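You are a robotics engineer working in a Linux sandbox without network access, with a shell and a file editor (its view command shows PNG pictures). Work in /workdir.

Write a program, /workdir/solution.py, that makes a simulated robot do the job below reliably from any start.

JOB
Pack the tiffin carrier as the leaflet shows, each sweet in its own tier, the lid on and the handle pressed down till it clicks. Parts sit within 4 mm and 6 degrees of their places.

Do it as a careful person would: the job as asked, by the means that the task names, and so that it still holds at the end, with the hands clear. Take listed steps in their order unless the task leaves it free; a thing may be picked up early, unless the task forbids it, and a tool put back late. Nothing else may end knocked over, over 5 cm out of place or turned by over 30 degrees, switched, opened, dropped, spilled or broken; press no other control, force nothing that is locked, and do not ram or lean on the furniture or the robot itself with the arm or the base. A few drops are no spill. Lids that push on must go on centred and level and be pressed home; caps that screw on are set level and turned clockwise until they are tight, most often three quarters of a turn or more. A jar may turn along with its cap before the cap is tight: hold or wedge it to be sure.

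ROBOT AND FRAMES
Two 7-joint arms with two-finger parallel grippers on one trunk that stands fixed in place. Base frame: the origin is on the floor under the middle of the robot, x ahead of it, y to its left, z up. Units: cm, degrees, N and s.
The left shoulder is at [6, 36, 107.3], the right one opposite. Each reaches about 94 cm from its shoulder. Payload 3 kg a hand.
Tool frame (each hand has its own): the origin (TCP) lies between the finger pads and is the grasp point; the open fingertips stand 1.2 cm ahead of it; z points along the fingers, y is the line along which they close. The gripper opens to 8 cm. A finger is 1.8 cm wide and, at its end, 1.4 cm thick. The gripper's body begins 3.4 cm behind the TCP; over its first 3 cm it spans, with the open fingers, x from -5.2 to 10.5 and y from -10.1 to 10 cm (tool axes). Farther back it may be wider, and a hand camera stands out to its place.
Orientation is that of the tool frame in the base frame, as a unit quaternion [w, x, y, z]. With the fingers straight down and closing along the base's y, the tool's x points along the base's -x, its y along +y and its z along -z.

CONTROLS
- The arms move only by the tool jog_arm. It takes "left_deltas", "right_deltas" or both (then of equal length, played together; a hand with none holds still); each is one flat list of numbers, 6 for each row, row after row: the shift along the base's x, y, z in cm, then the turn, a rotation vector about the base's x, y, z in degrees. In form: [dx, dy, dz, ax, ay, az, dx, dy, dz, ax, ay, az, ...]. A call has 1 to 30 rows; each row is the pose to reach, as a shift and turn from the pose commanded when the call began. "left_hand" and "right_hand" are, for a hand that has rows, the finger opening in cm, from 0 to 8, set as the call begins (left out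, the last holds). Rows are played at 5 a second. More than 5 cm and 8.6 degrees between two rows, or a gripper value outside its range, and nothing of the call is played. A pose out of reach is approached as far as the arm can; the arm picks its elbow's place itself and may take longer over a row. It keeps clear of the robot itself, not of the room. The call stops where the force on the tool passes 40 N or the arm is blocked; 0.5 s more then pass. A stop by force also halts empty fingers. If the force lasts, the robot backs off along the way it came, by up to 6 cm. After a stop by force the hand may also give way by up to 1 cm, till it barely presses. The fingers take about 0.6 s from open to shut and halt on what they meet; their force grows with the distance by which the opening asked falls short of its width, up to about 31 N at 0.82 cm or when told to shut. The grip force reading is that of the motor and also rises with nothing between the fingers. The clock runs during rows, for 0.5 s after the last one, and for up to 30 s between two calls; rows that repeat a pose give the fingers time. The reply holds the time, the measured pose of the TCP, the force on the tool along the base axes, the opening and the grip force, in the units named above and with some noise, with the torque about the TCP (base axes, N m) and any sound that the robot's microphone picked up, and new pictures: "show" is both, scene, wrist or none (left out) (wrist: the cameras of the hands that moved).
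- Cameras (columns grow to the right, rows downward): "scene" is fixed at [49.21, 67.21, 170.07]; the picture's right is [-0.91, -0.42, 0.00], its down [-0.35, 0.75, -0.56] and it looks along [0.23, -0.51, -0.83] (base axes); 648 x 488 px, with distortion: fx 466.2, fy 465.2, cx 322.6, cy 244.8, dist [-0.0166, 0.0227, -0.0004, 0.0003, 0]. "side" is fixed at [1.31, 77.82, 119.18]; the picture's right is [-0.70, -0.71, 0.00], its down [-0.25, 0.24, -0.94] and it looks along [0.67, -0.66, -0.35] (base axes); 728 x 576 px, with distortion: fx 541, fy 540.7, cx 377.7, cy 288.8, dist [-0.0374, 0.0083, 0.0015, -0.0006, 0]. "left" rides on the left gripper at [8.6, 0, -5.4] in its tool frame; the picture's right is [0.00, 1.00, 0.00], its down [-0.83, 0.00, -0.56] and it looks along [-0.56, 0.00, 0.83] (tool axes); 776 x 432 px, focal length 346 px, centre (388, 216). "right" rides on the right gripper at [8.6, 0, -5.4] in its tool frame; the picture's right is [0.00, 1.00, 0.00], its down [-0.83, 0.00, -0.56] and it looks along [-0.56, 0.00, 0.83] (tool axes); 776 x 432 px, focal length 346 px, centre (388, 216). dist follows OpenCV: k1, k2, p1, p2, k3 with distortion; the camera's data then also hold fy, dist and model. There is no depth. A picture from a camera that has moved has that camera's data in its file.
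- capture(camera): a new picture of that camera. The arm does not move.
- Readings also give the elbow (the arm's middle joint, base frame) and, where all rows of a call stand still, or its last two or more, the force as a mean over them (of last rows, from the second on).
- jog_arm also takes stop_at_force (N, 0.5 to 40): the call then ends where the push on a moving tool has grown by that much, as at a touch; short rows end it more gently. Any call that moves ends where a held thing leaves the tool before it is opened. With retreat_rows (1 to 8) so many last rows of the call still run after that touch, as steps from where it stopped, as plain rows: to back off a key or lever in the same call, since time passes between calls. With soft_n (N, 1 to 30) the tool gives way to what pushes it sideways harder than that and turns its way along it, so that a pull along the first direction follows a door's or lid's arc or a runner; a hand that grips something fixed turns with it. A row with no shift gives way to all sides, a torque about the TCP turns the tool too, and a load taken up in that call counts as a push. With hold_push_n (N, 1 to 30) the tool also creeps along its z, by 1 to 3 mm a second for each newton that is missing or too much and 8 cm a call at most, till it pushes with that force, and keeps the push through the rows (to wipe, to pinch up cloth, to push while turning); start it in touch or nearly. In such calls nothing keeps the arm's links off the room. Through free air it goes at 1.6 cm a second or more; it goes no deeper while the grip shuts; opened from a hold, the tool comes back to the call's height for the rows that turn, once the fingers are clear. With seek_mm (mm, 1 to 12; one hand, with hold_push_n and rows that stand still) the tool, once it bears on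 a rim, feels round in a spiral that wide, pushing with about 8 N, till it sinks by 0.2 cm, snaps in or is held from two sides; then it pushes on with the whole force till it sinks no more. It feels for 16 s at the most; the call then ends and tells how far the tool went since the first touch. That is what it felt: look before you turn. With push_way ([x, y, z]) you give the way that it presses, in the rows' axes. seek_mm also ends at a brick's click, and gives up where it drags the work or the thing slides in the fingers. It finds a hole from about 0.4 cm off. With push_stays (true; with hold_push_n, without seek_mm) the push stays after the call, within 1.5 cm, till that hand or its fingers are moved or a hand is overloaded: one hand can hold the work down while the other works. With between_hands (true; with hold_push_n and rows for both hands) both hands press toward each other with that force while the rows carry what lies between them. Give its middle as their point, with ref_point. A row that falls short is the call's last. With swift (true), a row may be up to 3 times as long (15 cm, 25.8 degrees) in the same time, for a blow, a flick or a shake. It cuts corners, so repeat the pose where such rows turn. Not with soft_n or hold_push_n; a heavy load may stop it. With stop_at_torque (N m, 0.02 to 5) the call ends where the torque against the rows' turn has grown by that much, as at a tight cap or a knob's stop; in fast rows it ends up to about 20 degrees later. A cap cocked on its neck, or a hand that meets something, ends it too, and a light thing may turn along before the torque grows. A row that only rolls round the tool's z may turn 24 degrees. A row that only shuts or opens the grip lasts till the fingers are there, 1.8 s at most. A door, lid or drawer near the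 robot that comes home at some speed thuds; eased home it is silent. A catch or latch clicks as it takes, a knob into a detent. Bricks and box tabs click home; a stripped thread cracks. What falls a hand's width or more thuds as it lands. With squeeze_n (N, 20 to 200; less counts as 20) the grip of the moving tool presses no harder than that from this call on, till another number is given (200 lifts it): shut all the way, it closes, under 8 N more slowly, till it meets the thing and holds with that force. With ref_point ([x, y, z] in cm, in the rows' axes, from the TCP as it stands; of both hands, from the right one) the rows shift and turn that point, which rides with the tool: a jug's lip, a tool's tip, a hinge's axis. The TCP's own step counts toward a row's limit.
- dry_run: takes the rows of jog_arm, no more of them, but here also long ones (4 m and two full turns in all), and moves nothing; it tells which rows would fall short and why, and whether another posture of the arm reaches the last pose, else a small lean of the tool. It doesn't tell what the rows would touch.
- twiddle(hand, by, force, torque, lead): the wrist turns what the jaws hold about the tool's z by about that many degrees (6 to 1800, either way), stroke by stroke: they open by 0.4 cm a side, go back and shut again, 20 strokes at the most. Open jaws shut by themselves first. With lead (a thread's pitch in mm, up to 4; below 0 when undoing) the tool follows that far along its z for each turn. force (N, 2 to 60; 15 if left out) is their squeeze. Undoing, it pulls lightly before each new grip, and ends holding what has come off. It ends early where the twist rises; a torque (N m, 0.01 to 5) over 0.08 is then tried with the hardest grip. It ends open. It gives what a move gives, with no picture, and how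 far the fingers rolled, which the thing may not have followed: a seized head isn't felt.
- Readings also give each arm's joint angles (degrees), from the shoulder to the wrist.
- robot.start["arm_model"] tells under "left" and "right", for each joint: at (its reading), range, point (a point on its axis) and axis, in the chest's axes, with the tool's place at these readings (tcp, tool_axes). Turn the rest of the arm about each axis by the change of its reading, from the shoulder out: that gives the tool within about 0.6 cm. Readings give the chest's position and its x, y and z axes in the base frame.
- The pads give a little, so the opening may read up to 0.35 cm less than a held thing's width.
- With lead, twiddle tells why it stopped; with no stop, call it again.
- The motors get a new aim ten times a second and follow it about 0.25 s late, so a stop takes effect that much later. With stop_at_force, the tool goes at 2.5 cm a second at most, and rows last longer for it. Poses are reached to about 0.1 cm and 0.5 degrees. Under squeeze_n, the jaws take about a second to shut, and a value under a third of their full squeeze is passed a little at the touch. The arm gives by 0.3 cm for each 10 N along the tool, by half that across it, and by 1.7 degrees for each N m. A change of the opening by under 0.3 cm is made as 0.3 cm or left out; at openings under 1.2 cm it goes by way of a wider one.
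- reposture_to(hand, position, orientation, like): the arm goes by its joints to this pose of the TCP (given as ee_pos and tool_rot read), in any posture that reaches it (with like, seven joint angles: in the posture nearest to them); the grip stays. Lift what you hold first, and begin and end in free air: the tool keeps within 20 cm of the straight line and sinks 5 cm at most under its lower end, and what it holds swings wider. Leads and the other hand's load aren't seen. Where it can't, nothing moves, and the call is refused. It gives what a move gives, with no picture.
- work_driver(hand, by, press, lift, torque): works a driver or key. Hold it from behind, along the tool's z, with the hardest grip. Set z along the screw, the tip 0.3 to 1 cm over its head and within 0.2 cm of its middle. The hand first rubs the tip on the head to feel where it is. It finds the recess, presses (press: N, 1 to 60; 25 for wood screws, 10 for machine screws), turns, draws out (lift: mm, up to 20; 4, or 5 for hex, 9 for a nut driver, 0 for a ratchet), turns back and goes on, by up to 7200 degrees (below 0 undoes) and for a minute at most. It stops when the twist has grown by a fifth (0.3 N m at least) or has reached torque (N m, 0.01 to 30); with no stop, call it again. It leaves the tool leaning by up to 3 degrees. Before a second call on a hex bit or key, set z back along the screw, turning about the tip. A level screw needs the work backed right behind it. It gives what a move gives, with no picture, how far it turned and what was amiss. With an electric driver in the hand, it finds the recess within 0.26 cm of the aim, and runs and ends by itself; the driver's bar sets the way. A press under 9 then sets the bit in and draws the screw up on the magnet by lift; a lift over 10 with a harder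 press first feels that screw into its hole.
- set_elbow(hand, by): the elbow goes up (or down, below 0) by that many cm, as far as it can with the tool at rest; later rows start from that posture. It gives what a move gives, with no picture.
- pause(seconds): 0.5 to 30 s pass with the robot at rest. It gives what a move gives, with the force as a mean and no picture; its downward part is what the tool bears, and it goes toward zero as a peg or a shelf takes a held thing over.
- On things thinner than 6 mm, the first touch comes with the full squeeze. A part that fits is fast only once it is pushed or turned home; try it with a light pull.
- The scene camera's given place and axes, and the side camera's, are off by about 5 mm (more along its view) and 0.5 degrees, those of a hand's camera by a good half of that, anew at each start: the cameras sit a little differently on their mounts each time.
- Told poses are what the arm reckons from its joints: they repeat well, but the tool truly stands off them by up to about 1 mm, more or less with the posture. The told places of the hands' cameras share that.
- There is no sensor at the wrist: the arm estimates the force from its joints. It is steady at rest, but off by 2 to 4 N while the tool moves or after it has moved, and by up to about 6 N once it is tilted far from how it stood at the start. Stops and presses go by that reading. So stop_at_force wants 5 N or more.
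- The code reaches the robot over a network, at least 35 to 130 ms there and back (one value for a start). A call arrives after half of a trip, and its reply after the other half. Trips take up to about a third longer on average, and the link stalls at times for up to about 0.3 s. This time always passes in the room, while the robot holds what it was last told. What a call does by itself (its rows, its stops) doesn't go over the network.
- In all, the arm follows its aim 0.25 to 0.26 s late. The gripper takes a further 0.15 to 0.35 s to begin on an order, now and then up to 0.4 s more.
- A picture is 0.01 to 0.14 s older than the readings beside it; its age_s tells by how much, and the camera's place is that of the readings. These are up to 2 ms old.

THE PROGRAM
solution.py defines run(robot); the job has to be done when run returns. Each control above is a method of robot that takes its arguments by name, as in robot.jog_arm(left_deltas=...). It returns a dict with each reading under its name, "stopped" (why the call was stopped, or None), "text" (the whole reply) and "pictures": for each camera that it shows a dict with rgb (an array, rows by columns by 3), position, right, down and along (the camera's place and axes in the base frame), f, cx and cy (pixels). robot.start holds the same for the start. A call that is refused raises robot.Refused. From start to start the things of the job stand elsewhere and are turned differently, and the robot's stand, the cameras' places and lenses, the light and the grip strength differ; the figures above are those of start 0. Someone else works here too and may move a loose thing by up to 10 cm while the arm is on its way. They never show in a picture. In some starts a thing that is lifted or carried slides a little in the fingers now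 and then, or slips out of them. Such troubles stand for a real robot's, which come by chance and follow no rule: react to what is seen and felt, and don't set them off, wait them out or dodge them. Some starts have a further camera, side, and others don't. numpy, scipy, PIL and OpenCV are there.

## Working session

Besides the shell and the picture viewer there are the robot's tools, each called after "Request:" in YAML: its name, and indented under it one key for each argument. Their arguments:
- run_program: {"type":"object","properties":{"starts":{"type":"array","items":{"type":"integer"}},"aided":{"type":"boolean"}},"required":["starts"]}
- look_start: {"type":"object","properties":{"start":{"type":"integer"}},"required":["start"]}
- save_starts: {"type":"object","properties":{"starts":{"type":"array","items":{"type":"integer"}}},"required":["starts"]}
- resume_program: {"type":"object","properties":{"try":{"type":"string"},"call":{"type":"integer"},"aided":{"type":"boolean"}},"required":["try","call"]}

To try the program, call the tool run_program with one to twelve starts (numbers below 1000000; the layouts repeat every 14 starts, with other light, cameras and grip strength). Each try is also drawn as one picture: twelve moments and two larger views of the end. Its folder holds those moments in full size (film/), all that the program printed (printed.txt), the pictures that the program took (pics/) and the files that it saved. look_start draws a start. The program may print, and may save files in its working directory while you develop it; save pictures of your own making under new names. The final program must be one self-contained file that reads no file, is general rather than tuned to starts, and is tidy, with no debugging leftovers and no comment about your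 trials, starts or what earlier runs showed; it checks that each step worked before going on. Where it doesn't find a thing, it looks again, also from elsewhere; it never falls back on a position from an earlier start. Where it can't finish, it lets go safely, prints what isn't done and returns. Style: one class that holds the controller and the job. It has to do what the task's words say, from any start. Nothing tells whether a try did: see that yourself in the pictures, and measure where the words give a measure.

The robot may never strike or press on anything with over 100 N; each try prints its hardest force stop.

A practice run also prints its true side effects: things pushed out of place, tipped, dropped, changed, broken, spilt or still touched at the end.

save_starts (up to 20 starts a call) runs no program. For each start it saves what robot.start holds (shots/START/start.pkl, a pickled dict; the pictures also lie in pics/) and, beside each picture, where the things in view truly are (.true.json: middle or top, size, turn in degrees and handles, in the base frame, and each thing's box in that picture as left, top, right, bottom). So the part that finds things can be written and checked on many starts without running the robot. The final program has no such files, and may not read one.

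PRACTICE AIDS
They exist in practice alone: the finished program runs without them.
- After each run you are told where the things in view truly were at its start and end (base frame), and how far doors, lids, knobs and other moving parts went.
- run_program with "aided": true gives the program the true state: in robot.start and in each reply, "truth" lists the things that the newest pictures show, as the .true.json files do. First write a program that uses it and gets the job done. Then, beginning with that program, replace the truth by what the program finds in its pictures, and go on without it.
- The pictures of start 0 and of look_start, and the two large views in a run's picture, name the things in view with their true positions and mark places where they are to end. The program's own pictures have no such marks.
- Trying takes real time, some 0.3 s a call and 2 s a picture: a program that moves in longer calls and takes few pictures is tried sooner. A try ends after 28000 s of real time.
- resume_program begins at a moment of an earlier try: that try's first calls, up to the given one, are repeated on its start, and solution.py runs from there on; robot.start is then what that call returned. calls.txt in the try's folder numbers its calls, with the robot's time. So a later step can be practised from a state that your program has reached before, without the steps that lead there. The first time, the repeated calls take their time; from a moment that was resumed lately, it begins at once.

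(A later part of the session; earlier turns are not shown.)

```bash
cd /workdir/dev; cat src/4_plan.py
```

```text
# ------------------------------------------------------------------------------ planning
# A world maps the names of the things that stand on the table to their shapes and poses.

SIDES = {"left": 1, "right": -1}
SWEET_RELEASE = 5.3  # an opening just clear of a sweet, that fits inside a tier
TRANSIT = TABLE + 26  # a height of the TCP at which hand and load pass over the carrier
LEANS = (0, 10, -10, 20, -20, 30, -30, 40, -40)
NEAR_EDGE = 54.5  # x of the table's edge
HANDLE_GRIP = pose((0, 0, 6.6), (0, 180, 0))  # the tool on the upright handle
OFFER = turned(180) @ pose(turn=(41, 0, 0))  # the handle as the right hand holds it out to the left


def other_than(hand):
    return "right" if hand == "left" else "left"


def shoulder(hand):
    return np.array([6, 36 * SIDES[hand], 107.3])


def down(point, yaw=0.0, lean=0.0):
    """A tool pose with the fingers down, leaning about the line along which they close."""
    return pose(point, (0, 0, yaw)) @ pose(turn=(0, 180 + lean, 0))


def levelled(where, height=0.0):
    """The pose stood upright about the point at that height on its axis."""
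    return pose(carry(where, (0, 0, height)), (0, 0, heading(where[:, 0]))) @ raised(-height)


def on_table(where):
    return pose((*where[:2, 3], TABLE), (0, 0, heading(where[:, 0])))


def grips(name):
    """The ways to take a part: their cost, the opening, and the tool's pose on the part as the
    fingers close (pose) and once it hangs in them (held)."""
    if name == "frame":
        ways = [(0, (x, 0, 15.5), yaw, 3) for x in (6.6, -6.6) for yaw in (90, -90)]
    elif name == "handle":
        ways = [(0, (x, 5.4, 2.2), yaw, 4) for x in (6.6, -6.6) for yaw in (90, -90)]
        ways += [(0.5, (x, 0, 1.8), yaw, 4) for x in (0, 2.2, -2.2) for yaw in (0, 180)]
    elif name in TIERS:
        ways = [(abs(angle % 180 - 90) / 20, carry(turned(angle), (5.35, 0, 4)), angle + quarter, 3)
                for angle in range(0, 360, 15) if 30 <= angle % 180 <= 150 for quarter in (90, -90)]
    else:
        point, opening = ((0, 0, 3.35), 4.5) if name == "lid" else ((0, 0, 2.68), 6.6)
        ways = [(0, point, yaw, opening) for yaw in np.arange(7.5, 360, 15)]
    found = []
    for cost, point, yaw, opening in ways:
        for lean in LEANS:
            held = inv(SHAPES[name].rest) @ down(point, yaw, lean)
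            found.append(Record(cost=cost + abs(lean) / 15, pose=held, held=held, opening=opening, yaw=yaw, lean=lean))
            # Pinched aslant from outside, a tier tips up until its wall lies flat on the pads.
            for slant in (10, 20, 30) * (name in TIERS and abs(lean) <= 10):
                tipped = pose(point, slant * unit(np.cross((0, 0, 1), point))) @ down((0, 0, 0), yaw, lean)
                found.append(Record(cost=cost + abs(lean) / 15 + slant / 8, pose=tipped, held=held, opening=3.6, yaw=yaw, lean=lean))
    return found


GRIPS = {name: grips(name) for name in ORDER}
BAR_GRIPS = [Record(cost=abs(lean) / 15, pose=tool, held=tool, opening=4.5, yaw=yaw, lean=lean)
             for yaw in (0, 180) for lean in LEANS[:5] for tool in [HANDLE_GRIP @ pose(turn=(0, 0, yaw)) @ pose(turn=(0, lean, 0))]]


def posture(hand, tool):
    """The reach to spare, the wrist's roll from mid range, and points along wrist and forearm."""
    base, z = shoulder(hand), tool[:3, 2]
    wrist, elbow = tool[:3, 3] - 20.7 * z, base
    for _ in range(2):
        back = unit(elbow - wrist - z * ((elbow - wrist) @ z))
        joint = wrist + 8.8 * back
        span = norm(joint - base)
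        if elbow is base:
            spare = 71.9 - span
        out, along = (joint - base) / span, span / 2 - 238 / span
        elbow = base + along * out + np.sqrt(max(32.7 ** 2 - along ** 2, 0)) * unit((0, 0, 1) - out * out[2])
    across = tool[:3, :3] @ np.array([back @ tool[:3, 1], -back @ tool[:3, 0], 0])
    roll = heading((back @ tool[:3, 0], back @ tool[:3, 1])) + 45 * SIDES[hand]
    inner = joint + 7 * SIDES[hand] * across
    return spare, (roll + 180) % 360 - 180, np.array([wrist, joint, inner, inner + 10 * unit(elbow - joint)])


def reach_into(site, hand):
    """The reach that the hand has to spare at the bottom of a carrier that stands there."""
    return posture(hand, down(carry(site, (0, 0, 3.5))))[0]


def strain(hand, tool):
    """What it costs the arm to hold a pose: infinite beyond its reach or its wrist's range."""
    spare, roll, _ = posture(hand, tool)
    if spare < 0.7 or abs(roll) > 152:
        return np.inf
    return 0.7 * max(3 - spare, 0) + (roll / 150) ** 4


def hand_blocks(hand, opening):
    """The hand as boxes (centre, half size, rounding) in the tool frame; the first four are fingers."""
    y = opening / 2
    return np.array([(0, y + 0.72, 0.25, 0.9, 0.72, 0.95, 0), (0, -y - 0.72, 0.25, 0.9, 0.72, 0.95, 0),
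                     (0, y + 1.3, -2.05, 1.05, 1.3, 1.35, 0), (0, -y - 1.3, -2.05, 1.05, 1.3, 1.35, 0),
                     (0, 0, -6.85, 3.1, 10.1, 3.45, 0), (-4.1, 0, -6.2, 1.1, 1.6, 1.8, 0),
                     (6.8, 0, -7, 3.7, 1.4, 3, 0), (0, 0, -20, 0, 0, 6, 4.5),
                     (3.9, 3.9 * SIDES[hand], -13.8, 0, 0, 0, 3)])


def clearance(hand, tool, opening, foreign, own):
    """The gap that hand and arm leave to the table, its far side and the given points.

    The fingers are free to touch the own points.
    """
    blocks, points = hand_blocks(hand, opening), np.r_[foreign, own]
    local = carry(inv(tool), points)
    near = np.flatnonzero(norm(local + (0, 0, 10), axis=1) < 22)
    gaps = norm(np.maximum(abs(local[near, None] - blocks[:, :3]) - blocks[:, 3:6], 0), axis=2) - blocks[:, 6]
    gaps[near >= len(foreign), :4] = np.inf
    corners = carry(tool, blocks[:7, None, :3] + blocks[:7, None, 3:6] * CORNERS)
    heights = corners[..., 2] - TABLE
    tall = points[points[:, 2] > TABLE + 8]
    arm = norm(tall[:, None] - posture(hand, tool)[2], axis=2) - 6.5
    return min(gaps.min(initial=9), arm.min(initial=9), 5 * heights[:4].min(), heights[4:].min() - 0.8,
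               (97 + 0.5 * heights - corners[..., 0]).min())


def crowding(gap):
    return max(2.5 - gap, 0) if gap > 0.5 else np.inf


def cloud(world, *left_out):
    return np.vstack([np.zeros((0, 3))] + [carry(where, part.solid) for name, (part, where) in world.items()
                                           if name not in left_out])


def at_height(tool, height):
    """The pose raised to that height, if it is lower."""
    return raised(max(height - tool[2, 3], 0)) @ tool


def grips_of(name, where):
    return BAR_GRIPS if name == "handle" and tilt_of(where) < 45 else GRIPS[name]


def grasp_pose(name, where):
    return levelled(where, 2.4) if name in SWEETS else where


def pick_cost(world, name, hand, grip):
    part, where = world[name]
    tool = grasp_pose(name, where) @ grip.pose
    foreign, own = cloud(world, name), carry(where, part.solid)
    askew = 15 * abs(where[:3, 2] @ tool[:3, 1]) * (name in SWEETS)
    return askew + crowding(min(clearance(hand, tool @ raised(back), grip.opening, foreign, own) for back in (0, -5)))


def place_cost(world, name, hand, tool, opening, onto=None):
    cost = max(strain(hand, tool), strain(hand, at_height(tool, TRANSIT)))
    if cost < np.inf:
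        own = cloud({onto: world[onto]} if onto else {})
        cost += crowding(clearance(hand, tool, opening, cloud(world, name, onto), own))
    return cost


def plan_move(world, name, goals, ways, hands=SIDES, onto=None, suits=lambda goal: True):
    """The cheapest hand, grip and goal to bring a part to one of the goals (cost, pose), or None."""
    where = grasp_pose(name, world[name][1])
    picks = [(grip.cost + strain(hand, where @ grip.pose), hand, grip) for hand in hands for grip in ways]
    best, placings, suited = Record(cost=np.inf), {}, {}
    for cost, hand, grip in sorted(picks, key=lambda pick: pick[0]):
        if cost >= best.cost:
            break
        cost += pick_cost(world, name, hand, grip)
        for index, (extra, goal) in enumerate(goals):
            if cost + extra >= best.cost:
                continue
            tool = goal @ grip.held
            key = hand, (tool.round(2) + 0).tobytes()
            if key not in placings:
                placings[key] = place_cost(world, name, hand, tool, grip.opening, onto)
            if cost + extra + placings[key] < best.cost:
                if index not in suited:
                    suited[index] = suits(goal)
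                if suited[index]:
                    best = Record(cost=cost + extra + placings[key], hand=hand, grip=grip, goal=goal)
    return best if best.cost < np.inf else None


def turns_of(name):
    """The turns about its axis that leave a part the same."""
    return [turned(yaw) for yaw in range(0, 360, 15 if name in SWEETS or name == "lid" else 180)]


def seats_of(world, name):
    return [world["frame"][1] @ raised(SEATS[name]) @ turn for turn in turns_of(name)]


def plan_packing(world, name):
    """The move that takes a part to its seat; for a lying handle, to where the left hand takes it over."""
    ways = [way for way in grips_of(name, world[name][1]) if name not in SWEETS or not way.lean]
    if tilt_of(world[name][1]) < 45:
        return plan_move(world, name, [(0, seat) for seat in seats_of(world, name)], ways, onto="frame")
    goals, others = [], cKDTree(cloud(world, name)[:, :2])
    for x, y, z in product((66, 73), range(-28, 21, 8), (5, 8, 12, 18, 27)):
        offer = pose((x, y, TABLE + z)) @ OFFER
        room = others.query(carry(offer, SHAPES[name].solid)[:, :2])[0].min()
        cost = z / 4 + (73 - x) / 8 + crowding(room - 3)
        goals.append((cost + place_cost(world, name, "left", offer @ HANDLE_GRIP, 5), offer))
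    return plan_move(world, name, goals, [way for way in ways if way.yaw == -90 and abs(way.lean) <= 10], ["right"])


def plan_overlook(site):
    """The hand and its pose for a look down into the carrier."""
    ways = [(hand, down((*site[:2, 3], TRANSIT + 2), yaw)) for hand in SIDES for yaw in range(0, 360, 30)]
    return min(ways, key=lambda way: strain(*way) + min(strain(way[0], raised(-22) @ way[1]), 9))


def plan_centring(world, name):
    """The hand, its pose and its opening to take a sweet inside its tier, and the shift toward the middle."""
    where, axis = world[name][1], world["frame"][1][:3, 3]
    inward, ways = (axis - where[:3, 3]) * (1, 1, 0), []
    for yaw, lean, aside, (narrow, opening) in product(range(0, 360, 8), LEANS[:5], (0, 0.7, -0.7), enumerate((5.8, SWEET_RELEASE))):
        tool = down(carry(where, (0, 0, 3.2)), yaw, lean) @ pose((aside, 0, 0))
        corners = carry(tool, CORNERS * (0.9, opening / 2 + 1.5, 1.2))
        extent = norm((corners - axis)[:, :2], axis=1).max()
        if extent < 5.3:
            ways.append((15 * max(extent - 4.8, 0) + 2 * abs(aside) + abs(lean) / 10 + narrow, tool, opening))
    best = Record(cost=np.inf)
    for (cost, tool, opening), hand in product(sorted(ways, key=lambda way: way[0]), SIDES):
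        if cost < best.cost:
            cost += place_cost(world, name, hand, tool, opening, "frame")
        for extra, share in ((0, 1), (3, 0.5)):
            if cost + extra < best.cost:
                total = cost + extra + place_cost(world, name, hand, pose(share * inward) @ tool, opening, "frame")
                if total < best.cost:
                    best = Record(cost=total, hand=hand, tool=tool, opening=opening, shift=pose(share * inward))
    return best if best.cost < np.inf else None


def free_spots(world, name, bare, hands):
    """Bare places for a part, well within reach of the hands and apart from each other, best first."""
    radius = 7.3 if name not in SWEETS else 2.6
    under = norm((GRID - world[name][1][:3, 3])[..., :2], axis=2) < radius * (name not in SWEETS)
    room = cv2.distanceTransform(np.uint8(bare | under), cv2.DIST_L2, 5) - radius
    spots, others = GRID[room > 0.5], cloud(world, name)
    gaps = cKDTree(others[:, :2]).query(spots[:, :2])[0] - radius
    costs = np.where(gaps > 1, 0.4 * np.maximum(8 - gaps, 0), np.inf) + 0.5 * np.maximum(3 - room[room > 0.5], 0)
    for hand, (comfort, weight) in hands.items():
        costs += np.minimum(0.6 * np.maximum(norm((spots - shoulder(hand))[:, :2], axis=1) - comfort, 0), weight)
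    costs += (0.25 if name == "frame" else 0.1) * np.maximum(NEAR_EDGE + 16 - spots[:, 0], 0)
    costs += 0.25 * np.maximum(spots[:, 1] - 60, 0)
    if name != "frame":
        costs += 0.4 * np.maximum(24 - norm((spots - world["frame"][1][:3, 3])[:, :2], axis=1), 0)
    costs += 0.02 * norm((spots - world[name][1][:3, 3])[:, :2], axis=1)
    found = []
    while len(found) < 8 and costs.min(initial=np.inf) < np.inf:
        found.append((costs.min(), spots[costs.argmin()]))
        costs[norm(spots - found[-1][1], axis=1) < 5] = np.inf
    return found


def plan_staging(world, name, bare):
    """The move that brings a part to a free place from which it can be packed."""
    where, rest, finishers = world[name][1], SHAPES[name].rest, ["right"]
    if tilt_of(where) < 45:
        rest, finishers = np.eye(4), [hand for hand in SIDES if reach_into(world["frame"][1], hand) > 1]
    plans = []
    for hand in SIDES:
        spots = [spot for last in finishers for spot in free_spots(world, name, bare, {hand: (78, 99), last: (72, 99)})[:3]]
        goals = [(cost, pose(spot, (0, 0, yaw)) @ rest) for cost, spot in spots for yaw in range(0, 360, 45)]
        plans.append(plan_move(world, name, goals, grips_of(name, where), [hand],
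                               suits=lambda goal: plan_packing({**world, name: (SHAPES[name], goal)}, name)))
    return min(filter(None, plans), key=lambda plan: plan.cost, default=None)


def outlook(world, first):
    """What packing the parts from the first on would cost, with the things standing as they do."""
    world, total = dict(world), 0
    for count in range(first, len(ORDER)):
        name = ORDER[count]
        world["frame"] = carrier_shape(count), world["frame"][1]
        if name in world:
            plan = plan_packing(world, name)
            if plan:
                total += plan.cost
            else:
                where = grasp_pose(name, world[name][1])
                can_lift = any(strain(hand, where @ grip.pose) < np.inf and pick_cost(world, name, hand, grip) < np.inf
                               for grip in GRIPS[name] for hand in SIDES)
                total += 10 if can_lift else 100
            del world[name]
    return total


def plan_site(world, count, bare):
    """The move that stands the carrier where the rest is best packed, or None if it stands there."""
    part, where = world["frame"]
    lowest, best = outlook(world, count) - 4 if reach_into(where, "left") > 1.5 else np.inf, None
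    for cost, spot in free_spots(world, "frame", bare, {"left": (75, 99), "right": (76, 5)}):
        if cost > 20 or lowest < 16 and best:
            break
        plan = plan_move(world, "frame", [(abs(yaw % 180 - 90) / 60, pose(spot, (0, 0, yaw))) for yaw in range(0, 360, 30)],
                         GRIPS["frame"])
        total = plan.cost + outlook({**world, "frame": (part, plan.goal)}, count) if plan else np.inf
        if total < lowest:
            lowest, best = total, plan
    return best


def waypoints(hand, start, target, stride, least=1):
    """Poses along the straight way; the wrist rolls the way round that stays within its range."""
    def split(tool):
        swing = Rotation.align_vectors([tool[:3, 2]], [(0, 0, -1)])[0].as_rotvec(degrees=True)
        about = heading(tool[:3, 3] - shoulder(hand)) - 45 * SIDES[hand] + posture(hand, tool)[1]
        yaw = heading(-(pose(turn=-swing) @ tool)[:, 0])
        return np.r_[tool[:3, 3], swing, about + (yaw - about + 180) % 360 - 180]

    first, change = split(start), split(target) - split(start)
    count = max(int(max(norm(change[:3]) / stride, (norm(change[3:6]) + abs(change[6])) / 7.5)) + 1, least)
    steps = first + change * np.arange(1, count + 1)[:, None] / count
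    return [pose(step[:3], step[3:6]) @ down((0, 0, 0), step[6]) for step in steps]


def ground_track(things, bare, hand, ends, radius):
    """The corners of a way between the ends over bare table, where a slip does the least harm."""
    cells = GRID[..., :2]
    gap, gap_to_tall = (cKDTree(points[:, :2]).query(cells)[0] for points in (things, things[things[:, 2] > TABLE + 8]))
    room = cv2.distanceTransform(np.uint8(bare), cv2.DIST_L2, 5)
    reach = max(70, *norm(ends - shoulder(hand)[:2], axis=1))
    risk = (1 + 8 * np.clip(1 + (radius - gap) / 3, 0, 1) + 6 * (gap_to_tall < 13) + 2 * (room < radius)
            + 0.8 * np.maximum(NEAR_EDGE + radius + 6 - cells[..., 0], 0) + np.maximum(cells[..., 0] - 88, 0)
            + 4 * np.maximum(norm(cells - shoulder(hand)[:2], axis=2) - reach, 0))
    nodes = np.r_[ends, cells[::3, ::3].reshape(-1, 2)]
    a, b = cKDTree(nodes).query_pairs(16, output_type="ndarray").T
    passed = nodes[a, None] + np.linspace(0.05, 0.95, 10)[:, None] * (nodes[b] - nodes[a])[:, None]
    rows, columns = np.clip(np.rint(passed - cells[0, 0]), 0, np.subtract(risk.shape, 1)).astype(int).T
    costs = risk[rows, columns].mean(0) * norm(nodes[b] - nodes[a], axis=1) + 0.5
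    onward = dijkstra(csr_matrix((costs, (a, b)), (len(nodes),) * 2), False, 1, return_predecessors=True)[1]
    track = [0]
    while track[-1] != 1:
        track.append(onward[track[-1]])
    return nodes[track]


def low_route(world, bare, hand, body, start, target):
    """Poses that carry a load (body: its points in the tool frame) no higher than need be."""
    things, middle = cloud(world), body.mean(0)
    radius = max(norm(((body - middle) @ tool[:3, :3].T)[:, :2], axis=1).max() for tool in (start, target))
    track = ground_track(things, bare, hand, np.array([carry(tool, middle)[:2] for tool in (start, target)]), radius)
    run = np.r_[0, np.cumsum(norm(np.diff(track, axis=0), axis=1))]
    tools = [start, *waypoints(hand, start, target, 99, int(run[-1] / 2.5) + 1)]
    for index, along in enumerate(np.linspace(0, run[-1], len(tools))):
        spot = np.array([np.interp(along, run, track[:, axis]) for axis in (0, 1)])
        bottom = [*carry(tools[index], middle)[:2], carry(tools[index], body)[:, 2].min()]
        overreach = 0.7 - posture(hand, pose(np.r_[spot, TABLE + 2.2] - bottom) @ tools[index])[0]
        spot += max(overreach, 0) * unit(shoulder(hand)[:2] - spot)
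        floor = things[norm(things[:, :2] - spot, axis=1) < radius + 1.5, 2].max(initial=TABLE)
        low = pose(np.r_[spot, floor + 2.2] - bottom) @ tools[index]
        lift = next((lift + 2 for lift in range(22, -1, -2) if clearance(hand, raised(lift) @ low, 4, things, things[:0]) < 1.5), 0)
        tools[index] = raised(lift) @ low
    tools[0], tools[-1] = at_height(tools[0], start[2, 3]), at_height(tools[-1], target[2, 3])
    heights, steps = np.array([tool[2, 3] for tool in tools]), np.arange(len(tools))
    tools = [start, *(at_height(tool, (heights - 4 * abs(steps - index)).max()) for index, tool in enumerate(tools)), target]
    return [step for a, b in zip(tools, tools[1:]) for step in waypoints(hand, a, b, 2.8)]
```

```bash
cd /workdir/dev; head -c 29000 src/5_job.py
```

```text
# ------------------------------------------------------------------------------ the job

LOOKOUTS = [{"left": down((56, 32, 110)), "right": down((56, -16, 110))},
            {"left": down((68, 16, 106), 75), "right": down((68, -28, 106), 75)},
            {"left": down((68, 48, 106), -75), "right": down((68, 4, 106), -75)}]
SEARCH_ORDER = ["lid", *TIERS, *SWEETS, "frame", "handle"]  # the most distinctive first
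SOFT_CLOSING = (5.1, 4.5)  # just clear of a sweet, then holding it with 2 to 3 N
EASY_POSTURE = [0, -15, 0, 135, 0, 55, 0]  # joint angles with the elbow up
TIP = 17.5  # height of the uprights
TRIES = 10  # for each part


class TiffinPacker:
    """Controller and job. A step that goes wrong raises RuntimeError and is tried again."""

    def __init__(self, robot):
        self.robot, self.readings = robot, robot.start
        self.mounts = {hand: np.eye(4) for hand in SIDES}  # corrections of the cameras' poses
        self.places = {}  # where the things on the table stand; "frame" is the growing carrier
        self.loads = {}  # for a hand that holds a part: its name and its pose in the tool frame
        self.packed = 1  # how many parts of ORDER the carrier is made of
        self.bare = np.zeros(GRID.shape[:2], bool)  # where there is room on the table top
        self.calibrated = self.sited = self.clicked = False

    # -------------------------------------------------------------------------- moving

    def tool(self, hand):
        w, x, y, z = self.readings[f"{hand}_tool_rot"]
        return pose(self.readings[f"{hand}_ee_pos"], Rotation.from_quat([x, y, z, w]).as_rotvec(degrees=True))

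    def width(self, hand):
        return self.readings[f"{hand}_width"]

    def jog(self, hand, poses, opening=None, **options):
        """Plays the poses. Gives the reason if the move was cut short."""
        for first in range(0, len(poses), 20):
            start = self.tool(hand)
            if first and apart(start, poses[first - 1])[0] > 0.5:
                break
            rows = [np.r_[step[:3, 3] - start[:3, 3], turn_of(step @ inv(start))] for step in poses[first:first + 20]]
            options[f"{hand}_deltas"] = np.ravel(rows).round(3).tolist()
            if opening is not None:
                options[f"{hand}_hand"] = float(opening)
            self.readings = self.robot.jog_arm(**options)
            self.clicked |= "snap" in str(self.readings.get("heard"))
            if hand in self.loads and self.width(hand) < 0.15:
                raise RuntimeError(f"the {self.loads.pop(hand).name} slipped out of the fingers")
            if self.readings["stopped"]:
                return self.readings["stopped"]
        return ""

    def set_fingers(self, hand, opening, squeeze=200):
        self.jog(hand, [self.tool(hand)], opening, squeeze_n=squeeze)

    def wait(self, seconds):
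        self.readings = self.robot.pause(seconds=seconds)

    def close_softly(self, hand):
        """Closes slowly on a sweet, which overshooting jaws would dent, and lets the jaws come to rest."""
        for opening in SOFT_CLOSING:
            self.set_fingers(hand, opening, squeeze=20)
        for _ in range(4):
            before = self.width(hand)
            self.wait(1)
            if abs(self.width(hand) - before) < 0.05:
                break

    def feels_grip(self, hand):
        """Tells whether the jaws press on anything. The reading is noisy, so a low one is repeated."""
        for _ in range(3):
            if self.readings[f"{hand}_gripper_force"] > 0.6:
                return True
            self.wait(0.5)
        return False

    def feel(self, hand, target, force, stride=0.5):
        """Goes toward the target until something resists with that force; tells whether it did."""
        return bool(self.jog(hand, waypoints(hand, self.tool(hand), target, stride), stop_at_force=force))

    def move(self, hand, target, opening=None, within=0.5, route=None):
        """Goes through free air, straight or by the route, to within that distance of the target."""
        for _ in range(4):
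            start = self.tool(hand)
            poses = route(start, target) if route else waypoints(hand, start, target, 2.8 if hand in self.loads else 4.5)
            stopped = self.jog(hand, poses, opening)
            if stopped and "left the tool" not in stopped:
                raise RuntimeError(f"the {hand} arm was {stopped}")
            if stopped and hand in self.loads:
                self.check_load(hand, self.look(hand))
            distance, angle = apart(self.tool(hand), target)
            if distance < within and angle < 5 * within:
                return
        if distance > 0.5 or angle > 2.5:
            raise RuntimeError(f"the {hand} arm does not get to its pose")

    def travel(self, hand, target, opening=None):
        """Takes an empty hand up, across and down to the target."""
        if self.tool(hand)[2, 3] < TRANSIT - 0.5:
            self.move(hand, at_height(self.tool(hand), TRANSIT))
        self.move(hand, at_height(target, TRANSIT), opening)
        if target[2, 3] < TRANSIT:
            self.move(hand, target)

    def convey(self, hand, target):
        """Takes a loaded hand to the target, low over the table."""
        load = self.loads[hand]
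        body = carry(load.pose, self.shape_of(load.name).solid)
        self.move(hand, target, route=partial(low_route, self.world(), self.bare, hand, body))

    def wound_up(self, hand):
        """Tells whether the elbow has swung to the side, from where the shoulder may run into its stops."""
        return abs(self.readings[f"{hand}_joint angles"][2]) > 30

    def park(self, hand):
        """Takes the hand out of the way, with the arm in an easy posture."""
        spot = [44, 44 * SIDES[hand], 108]
        self.travel(hand, down(spot), 8)
        if self.wound_up(hand):
            with suppress(self.robot.Refused):
                self.readings = self.robot.reposture_to(hand=hand, position=spot, orientation=[0, 0, 1, 0], like=EASY_POSTURE)

    # -------------------------------------------------------------------------- looking

    def shape_of(self, name):
        return carrier_shape(self.packed) if name == "frame" else SHAPES[name]

    def world(self):
        return {name: (self.shape_of(name), where) for name, where in self.places.items()}

    def others(self, name):
        """All that may hide a part: the other things on the table and in the hands."""
        held = {load.name: (self.shape_of(load.name), self.tool(hand) @ load.pose) for hand, load in self.loads.items()}
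        return [thing for other, thing in {**self.world(), **held}.items() if other != name]

    def look(self, hand):
        picture = self.robot.capture(camera=hand)["pictures"][hand]
        return make_view(picture, hand, self.width(hand), self.mounts[hand])

    def seek(self, name, views, known):
        """Seeks a part on the table; the next one also in the carrier, and leaning on something."""
        spots = GRID[GRID[..., 0] > NEAR_EDGE]
        for _, where in known:
            spots = spots[norm(spots[:, :2] - where[:2, 3], axis=1) > 4.5]
        ways = [(spots, (0.8, 0.8, 0.02, 0.05, 0.05, 3) if name == "frame" else (0.8, 0.8, 0.4, 2.5, 2.5, 6))]
        if name == ORDER[self.packed] and "frame" in self.places:
            seats = np.array(list(product(range(-2, 3), range(-2, 3), [SEATS[name]])))
            ways += [(carry(self.places["frame"], seats), ways[0][1]), (spots, (0.8, 0.8, 1.2, 10, 10, 6))]
        for spots, spread in ways:
            found = search(self.shape_of(name), spots, views, known, spread)
            if found.sure > SURE:
                break
        return found

    def observe(self, views, wanted=()):
        """Follows the things that the views show; seeks those that have gone and the wanted ones.

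        Gives the names of the things that were seen.
        """
        seen, missing = set(), set(wanted)

        def note(name, found):
            if found.sure > SURE:
                self.places[name] = on_table(found.pose) if name == "frame" else found.pose
                seen.add(name)
                missing.discard(name)
            else:
                missing.add(name)

        for name, (part, where) in self.world().items():
            near = views_of(part, where, views, self.others(name), 2)
            if near:
                spread = (0.5, 0.5, 0.02, 0.05, 0.05, 3) if name == "frame" else (0.5, 0.5, 0.2, 1.5, 1.5, 3)
                note(name, recognise(part, where, near, spread, self.others(name)))
        for name in [name for name in SEARCH_ORDER if name in missing]:
            note(name, self.seek(name, views, [thing for other, thing in self.world().items() if other not in missing]))
        return seen

    def survey(self, thorough=False):
        """Looks over the table, and from further places as long as a loose thing isn't seen."""
        views, loose = [], ["frame", *ORDER[self.packed:]]
        for hand in filter(self.wound_up, SIDES):
            self.park(hand)
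        for lookout in LOOKOUTS:
            for hand in sorted(SIDES, key=lambda hand: SIDES[hand] * (self.tool(hand) - lookout[hand])[1, 3]):
                self.travel(hand, lookout[hand], 8)
                views.append(self.look(hand))
            if not thorough or lookout is LOOKOUTS[-1]:
                seen = self.observe(views, loose)
                if seen >= set(loose):
                    break
        wood, board = (np.array([sample(colour_map(view, colour), project(view, GRID)) for view in views])
                       for colour in ("wood", "board"))
        self.bare = (self.bare | (wood.max(0) > 0.3)) & (board.sum(0) <= 0.6 * np.maximum(wood, board).sum(0) + 0.05)
        for name in loose[:2]:
            if name not in seen:
                raise RuntimeError(f"the {name} is nowhere to be seen")
        return views

    def calibrate_cameras(self):
        views = self.survey(thorough=True)
        self.mounts = calibrate(views, [thing for name, thing in self.world().items() if name not in SWEETS])
        self.calibrated = True

    def check_load(self, hand, view):
        """Measures how the part lies in the fingers. A sweet can only slide down in them."""
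        load, tool = self.loads[hand], self.tool(hand)
        spreads = [(0.04, 0.02, 0.4, 0.5, 1, 1)] if load.name in SWEETS else np.outer((0.7, 2.5), (0.3, 0.08, 0.3, 1.5, 3, 1.5))
        fits = [fit(self.shape_of(load.name), tool @ load.pose, [view], spread, self.others(load.name), tool) for spread in spreads]
        found = fits[-1] if fits[-1].support > fits[0].support + 0.08 else fits[0]
        if DEBUG is not None: DEBUG.append(('load', hand, load, view, found, fits))
        if load.name in SWEETS and found.support < 0.7 and not self.feels_grip(hand):
            self.release(hand, SWEET_RELEASE)
            raise RuntimeError(f"the {load.name} slipped out of the fingers")
        if found.support > 0.42:
            load.pose = inv(tool) @ found.pose
        elif load.name not in SWEETS:
            raise RuntimeError(f"the {load.name} isn't seen in the fingers as it was taken")

    # -------------------------------------------------------------------------- handling

    def reach_for(self, hand, name, tool):
        """Brings the open fingers round a part, gently."""
        self.move(hand, tool @ raised(-3.5), within=0.1)
        if self.feel(hand, tool, 8):
            self.move(hand, tool @ raised(-5))
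            raise RuntimeError(f"the fingers met something at the {name}")

    def close_on(self, hand, name, expected):
        if name in SWEETS:
            self.close_softly(hand)
        else:
            self.set_fingers(hand, 0)
        if self.width(hand) < 0.15:
            self.set_fingers(hand, 3)
            raise RuntimeError(f"the fingers missed the {name}")
        self.loads[hand] = Record(name=name, pose=expected, nominal=expected)

    def release(self, hand, opening):
        del self.loads[hand]
        self.set_fingers(hand, opening)

    def pick(self, name, plan):
        hand, grip = plan.hand, plan.grip
        self.park(other_than(hand))

        def grasp():
            return grasp_pose(name, self.places[name]) @ grip.pose

        planned = grasp()
        self.travel(hand, raised(7) @ planned @ raised(-5), grip.opening)
        for near in (False, True):
            if near:
                self.move(hand, grasp() @ raised(-4.5))
            if name not in self.observe([self.look(hand)]) or np.any(np.greater(apart(grasp(), planned), (2, 15))):
                raise RuntimeError(f"the {name} isn't where it was")
        self.reach_for(hand, name, grasp())
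        self.close_on(hand, name, inv(grip.held))
        where = self.places.pop(name)
        self.loads[hand].pose = inv(grasp_pose(name, where) @ grip.held) @ where
        self.move(hand, raised(2.5) @ self.tool(hand))
        self.check_load(hand, self.look(hand))

    def holding(self, hand, goal):
        """The tool's pose that has the load at the goal.

        A tilted sweet settles level by itself. The fingers go no deeper for one that sits high
        in them, as they would wedge in the tier.
        """
        load = self.loads[hand]
        if load.name not in SWEETS:
            return goal @ inv(load.pose)
        upright = goal @ inv(load.nominal)
        shift = carry(goal, (0, 0, 2.4)) - carry(upright @ load.pose, (0, 0, 2.4))
        return at_height(pose(shift) @ upright, upright[2, 3])

    def lower(self, hand, goal):
        """Lowers the load until it stands; tells whether that is at the goal."""
        tool = self.holding(hand, goal)
        if self.loads[hand].name in SWEETS:
            self.feel(hand, tool, 6)
        else:
            for force in (7, 12):
                self.feel(hand, raised(-0.5) @ tool, force)
                if self.tool(hand)[2, 3] < tool[2, 3] + 0.35:
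                    break
        if DEBUG is not None: DEBUG.append(('lower', hand, tool))
        return self.tool(hand)[2, 3] < tool[2, 3] + 0.8

    def set_down(self, hand, goal):
        name = self.loads[hand].name
        self.convey(hand, raised(2.5) @ self.holding(hand, goal))
        self.lower(hand, goal)
        self.release(hand, self.width(hand) + 2)
        self.places[name] = goal
        self.move(hand, self.tool(hand) @ raised(-5))

    def unload(self, hand):
        """Puts what the hand still holds on a free place of the table."""
        other, load = other_than(hand), self.loads[hand]
        self.move(other, self.tool(other) @ raised(-4))
        self.park(other)
        world = {**self.world(), load.name: (self.shape_of(load.name), self.tool(hand) @ load.pose)}
        goals = [(cost, pose(spot, (0, 0, yaw)) @ rest) for cost, spot in free_spots(world, load.name, self.bare, {hand: (72, 99)})
                 for yaw in range(0, 360, 30) for rest in (world[load.name][0].rest, np.eye(4))]
        if not goals:
            raise RuntimeError(f"there is no room to put the {load.name} down")
        costs = [cost + place_cost(world, load.name, hand, self.holding(hand, goal), self.width(hand) + 2) for cost, goal in goals]
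        self.set_down(hand, goals[np.argmin(costs)][1])

    # -------------------------------------------------------------------------- packing

    def take_over(self, offer):
        """The right hand holds the handle out, and the left takes it by its grip."""
        def grasp():
            self.check_load("right", self.look("right"))
            return self.tool("right") @ self.loads["right"].pose @ HANDLE_GRIP

        self.convey("right", self.holding("right", offer))
        self.travel("left", grasp() @ raised(-12), 4.5)
        self.reach_for("left", "handle", grasp())
        self.close_on("left", "handle", inv(HANDLE_GRIP))
        self.release("right", 4)
        self.move("right", self.tool("right") @ raised(-6))
        self.park("right")

    def insert(self, name, hand, seat):
        """Takes the held part to its seat (a pose in the carrier), looking twice on the way down."""
        site = self.places["frame"]
        last = TIP - 2.8 if name in TIERS else SEATS[name] + 5.5 if name in SWEETS else TIP + 0.8

        def above(height):
            return raised(height - SEATS[name]) @ self.holding(hand, self.places["frame"] @ seat)

        self.convey(hand, above(TIP + 2.5))
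        for height in (TIP + 2.5, last):
            self.move(hand, above(height), within=0.15)
            view = self.look(hand)
            self.check_load(hand, view)
            seen = self.observe([view])
            if "frame" not in seen and height != last:  # the load may hide it
                self.move(hand, pose(9 * unit((shoulder(hand) - site[:3, 3]) * (1, 1, 0))) @ self.tool(hand))
                seen = self.observe([self.look(hand)])
            if "frame" not in seen and height != last or np.any(np.greater(apart(self.places["frame"], site), (2, 15))):
                raise RuntimeError("the carrier isn't where it was")
            self.move(hand, above(height), within=0.06)
        self.clicked = False
        if not self.lower(hand, self.places["frame"] @ seat):
            raise RuntimeError(f"the {name} doesn't go down all the way")
        self.release(hand, SWEET_RELEASE if name in SWEETS else 2.2 if name in TIERS else 4)
        self.places[name] = self.places["frame"] @ seat

    def inspect(self, name, hand):
        """Looks at a part in the carrier from above; gives how far aside, up and turned it is from its seat."""
        if self.tool(hand)[2, 3] < TRANSIT + 1.5:
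            self.move(hand, at_height(self.tool(hand), TRANSIT + 2))
        self.set_fingers(hand, 8)
        view = self.look(hand)
        if name not in self.observe([view], [name]):
            raise RuntimeError(f"the {name} isn't seen in the carrier")
        where, seat = self.places[name], self.places["frame"] @ raised(SEATS[name])
        if name in SWEETS and apart(where, seat)[0] < 3:
            guess = pose((*where[:2, 3], seat[2, 3]))
            where = self.places[name] = fit(SHAPES[name], guess, [view], (0.3, 0.3, 0.04, 0.3, 0.3, 1), self.others(name)).pose
        turn = min(apart(where, seat)[1] for seat in seats_of(self.world(), name)) if name in (*TIERS, "handle") else tilt_of(where)
        if DEBUG is not None: DEBUG.append(('seat', name, view, where, seat, turn))
        return norm((where - seat)[:2, 3]), (where - seat)[2, 3], turn

    def centre_sweet(self, name):
        """Takes a sweet again inside its tier and sets it toward the middle. Gives the hand that did it."""
        plan = plan_centring(self.world(), name)
        if not plan:
            raise RuntimeError(f"the {name} can't be reached in its tier")
        hand, tool = plan.hand, plan.tool
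        self.park(other_than(hand))
        self.travel(hand, raised(4) @ tool, plan.opening)
        self.reach_for(hand, name, tool)
        self.close_softly(hand)
        for step in (raised(0.3), raised(0.3) @ plan.shift, plan.shift):
            self.move(hand, step @ tool, within=0.06)
        self.set_fingers(hand, SWEET_RELEASE)
        self.places[name] = plan.shift @ self.places[name]
        return hand

    def press_handle(self, hand):
        """Presses on the grip with the shut fingers, harder and harder, until the catches click."""
        tools = [self.places["handle"] @ grip.pose for grip in BAR_GRIPS if abs(grip.lean) <= 10]
        tool = min(tools, key=lambda tool: strain(hand, tool) + abs(tilt_of(tool) - 180) / 5)
        self.travel(hand, raised(4) @ tool, 0)
        for force, stride in ((7, 0.3), (14, 0.2), (22, 0.2), (30, 0.2), (38, 0.4)):
            if not self.clicked:
                self.feel(hand, raised(-1) @ tool, force, stride)

    def settle(self, name, hand):
        """Checks the part that is in the carrier and sees it home; tells whether it is packed now."""
        for slack in (0.2, 0.25, 0.3, 0.33) if name in SWEETS else (1.0,) if name in TIERS else (0.5, 0.5):
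            aside, up, turn = self.inspect(name, hand)
            locked = name == "handle" and self.clicked
            if name in SWEETS and slack < aside < 3 and abs(up) < 0.4:
                hand = self.centre_sweet(name)
            elif not locked and (aside > slack or abs(up) > 0.4 or turn > 4.5):
                return False
            elif not locked and name == "handle":
                self.press_handle(hand)
            else:
                del self.places[name]
                self.packed += 1
                return True
        raise RuntimeError(f"the {name} doesn't go home")

    def pack(self, name, plan):
        hand, seat = plan.hand, inv(self.places["frame"]) @ plan.goal
        self.pick(name, plan)
        if tilt_of(plan.goal) > 10:
            self.take_over(plan.goal)
            hand = "left"
            seat = inv(self.places["frame"]) @ min(seats_of(self.world(), name), key=lambda seat: strain("left", seat @ HANDLE_GRIP))
        self.insert(name, hand, seat)
        if not self.settle(name, hand):
            raise RuntimeError(f"the {name} doesn't sit right")

    def advance(self):
        """Takes the next step: frees the hands, stands the carrier well, or moves the next part."""
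        for hand in list(self.loads):
            self.unload(hand)
        if not self.calibrated:
            self.calibrate_cameras()
        self.survey()
        name = ORDER[self.packed]
        if norm((self.places[name] - self.places["frame"])[:2, 3]) < 3:
            hand, tool = plan_overlook(self.places["frame"])
            self.park(other_than(hand))
            self.travel(hand, tool)
            if self.settle(name, hand):
                return
        world = self.world()
        if not self.sited and (plan := plan_site(world, self.packed, self.bare)):
            self.pick("frame", plan)
            self.set_down(plan.hand, plan.goal)
            self.sited = True
            return
        self.sited = True
        if plan := plan_packing(world, name):
            self.pack(name, plan)
        elif plan := plan_staging(world, name, self.bare):
            self.pick(name, plan)
            self.set_down(plan.hand, plan.goal)
        else:
            self.sited = False
            raise RuntimeError(f"there is no way to bring the {name} to the carrier")

    def attempt(self, step, *arguments):
        try:
            step(*arguments)
        except (RuntimeError, self.robot.Refused) as trouble:
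            print(f"Trouble: {trouble}.")
            if DEBUG is not None: DEBUG.append(('note', 'TROUBLE c%d' % self.robot.calls, trouble))

    def run(self):
        tries = Counter()
        while self.packed < len(ORDER) and tries[self.packed] < TRIES:
            tries[self.packed] += 1
            self.attempt(self.advance)
        for hand in list(self.loads):
            self.attempt(self.unload, hand)
        for hand in SIDES:
            if hand not in self.loads:
                self.attempt(self.park, hand)
        undone = ", ".join(ORDER[self.packed:])
        print(f"Not packed: {undone}." if undone else "The carrier is packed and its handle has clicked.")


def run(robot):
    TiffinPacker(robot).run()
```

```bash
cd /workdir/dev; tail -c +29001 src/5_job.py; cat src/9_debug.txt
```

```text
# ---- dev only
import pickle, time, traceback
np.set_printoptions(precision=2, suppress=True, linewidth=200)
SHORT={'tiffin frame':'frame','green tiffin tier':'green tier','yellow tiffin tier':'yellow tier','blue tiffin tier':'blue tier','tiffin lid':'lid','tiffin handle':'handle','sweets board':'board'}
LOG=open('log.txt','w')
def log(*a): print(*a,file=LOG,flush=True)
class Spy:
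    def __init__(s,r): s.r=r; s.start=r.start; s.Refused=r.Refused; s.truth={}; s.n=0; s.last={}; s.prev=''; s.calls=0; s.t=0
    def jog_arm(s,**k):
        r=s.r.jog_arm(**k); s.calls+=1; s.t=r['time_s']; h='left' if 'left_deltas' in k else 'right'
        if r['stopped'] or r.get('heard') or 'short' in r['text'] or 'stop_at_force' in k or (h+'_hand' in k and abs(np.array(k[h+'_deltas'])).max()<1e-3):
            log('   c%d t%.0f'%(s.calls,s.t),h[0],r[h+'_ee_pos'],'F',r[h+'_contact_force'],'w',k.get(h+'_hand'),r[h+'_width'],r[h+'_gripper_force'],(r['stopped'] or '')[:45],r.get('heard') or '',*([r[h+'_joint angles'],r['text'][max(r['text'].find('short')-60,0):][:260].replace(chr(10),' ')] if 'short' in r['text'] else []))
        return r
    def capture(s,**k):
        r=s.r.capture(**k); s.calls+=1; s.truth={SHORT.get(t['name'],t['name']):t for t in r.get('truth',[])}
        for n,t in s.truth.items():
            o=s.last.get(n); s.last[n]=t
            if o and n!=getattr(DEBUG,'cur','') and norm(np.subtract(o['centre'],t['centre']))>0.5 and not (n==s.prev): log('  TRUE-MOVE c%d'%s.calls,n,o['centre'],t['centre'],o['yaw'],t['yaw'],t['tilt'])
        return r
    def reposture_to(s,**k):
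        s.calls+=1; r=s.r.reposture_to(**k); log('  REPOSTURE c%d'%s.calls,k['hand'],r[k['hand']+'_joint angles'],r['stopped']); return r
    def __getattr__(s,n):
        def f(**k):
            s.calls+=1; return getattr(s.r,n)(**k)
        return f
def overlay(view,items,others=()):
    im=cv2.resize(view.raw,None,fx=1.5,fy=1.5)
    for k,(p,T) in enumerate(items):
        o=items[:k]+items[k+1:]+list(others); uv=outline(view,p,T,o)[1]; m=match_edges(view,p,T,o,2)
        for q,hh in zip(uv,m.hits if m else []): cv2.circle(im,tuple(np.round((q+.5)*1.5-.5).astype(int)),1,(0,255,0) if hh else (255,0,0),-1)
    return im[...,::-1]
SIZE={'frame':17.5,'lid':3.6,'handle':7.5,**{n:5.2 for n in TIERS},**{n:3.3 for n in SWEETS}}
_mv=make_view
def make_view(picture,hand,width,corr):
    v=_mv(picture,hand,width,corr); v.raw=picture['rgb']; v.args=(picture,hand,width,corr); return v
class Dbg(TiffinPacker):
    def err(s,name,T,view=None):
        t=(view.truth if view else s.robot.truth).get(name)
        if not t: return ''
        e=carry(T,(0,0,SIZE[name]/2))-t['centre']
        return 'err%s yaw%.1f tilt%.1f/%s'%(e,(heading(T[:,0])-t['yaw']+90)%180-90 if name not in SWEETS+['lid'] else 0,tilt_of(T),t['tilt'])
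    def look(s,hand):
        v=super().look(hand); v.truth=s.robot.truth; v.id=s.robot.calls
        pickle.dump(dict(args=v.args,truth=v.truth,places=s.places,loads=s.loads,packed=s.packed,bare=s.bare,tools={h:s.tool(h) for h in SIDES}),open('v%03d.pkl'%v.id,'wb')); return v
    def observe(s,views,seek=()):
        old=dict(s.places); seen=super().observe(views,seek); v=views[-1]
        moved=['%s %.1f'%(n,apart(old[n],s.places[n])[0]) for n in old if apart(old[n],s.places[n])[0]>1]
        miss=[n for n,(p,w) in s.world().items() if n not in seen and views_of(p,w,views,s.others(n))]
        cur=getattr(s,'cur','frame'); cur=cur if cur in s.places else 'frame'
        if len(views)==1 or moved or miss: log('  obs c%d'%v.id,cur,s.err(cur,s.places[cur],v) if cur in seen else 'UNSEEN','MOVED %s'%moved if moved else '','MISS %s'%miss if miss else '')
        return seen
    def pick(s,name,plan):
        s.robot.prev=getattr(s,'cur',''); s.cur=name; log('PICK c%d'%s.robot.calls,name,plan.hand,'cost %.1f'%plan.cost,'lean',plan.grip.lean,'yaw',plan.grip.yaw,'slant %.0f'%apart(plan.grip.pose,plan.grip.held)[1],'from',s.places[name][:3,3],'to',plan.goal[:3,3]); return super().pick(name,plan)
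    def convey(s,hand,target):
        c=s.robot.calls; t=s.robot.t; super().convey(hand,target); log('  conveyed c%d-%d %.0fs'%(c,s.robot.calls,s.robot.t-t))
    def append(s,e):
        if e[0]=='load':
            _,hand,load,view,found,fits=e; d=inv(s.tool(hand))@found.pose@inv(load.pose)
            log('  load c%d'%view.id,load.name,'sup %.2f/%.2f n%d'%(fits[0].support,fits[-1].support,found.seen),'d',d[:3,3],turn_of(d).round(1),s.err(load.name,found.pose,view))
        if e[0]=='lower': log('  lowered',s.tool(e[1])[:3,3]-e[2][:3,3])
        if e[0]=='seat':
            _,name,view,where,seat,turn=e; t=view.truth
            log('  SEAT c%d'%view.id,name,(where-seat)[:3,3],'%.1f'%turn,s.err(name,where,view),'true',(np.array(t[name]['centre'])-t['frame']['centre']+[0,0,8.75-SIZE[name]/2]) if name in t and 'frame' in t else '')
        if e[0]=='note': log(*e[1:])
def run(robot):
    global DEBUG
    DEBUG=job=Dbg(Spy(robot))
    try: job.run()
    except Exception: log(traceback.format_exc()); print(traceback.format_exc()[-300:])
    import resource; print('MB',resource.getrusage(0).ru_maxrss//1000,'t',job.robot.t,'calls',job.robot.calls,'packed',job.packed)
```

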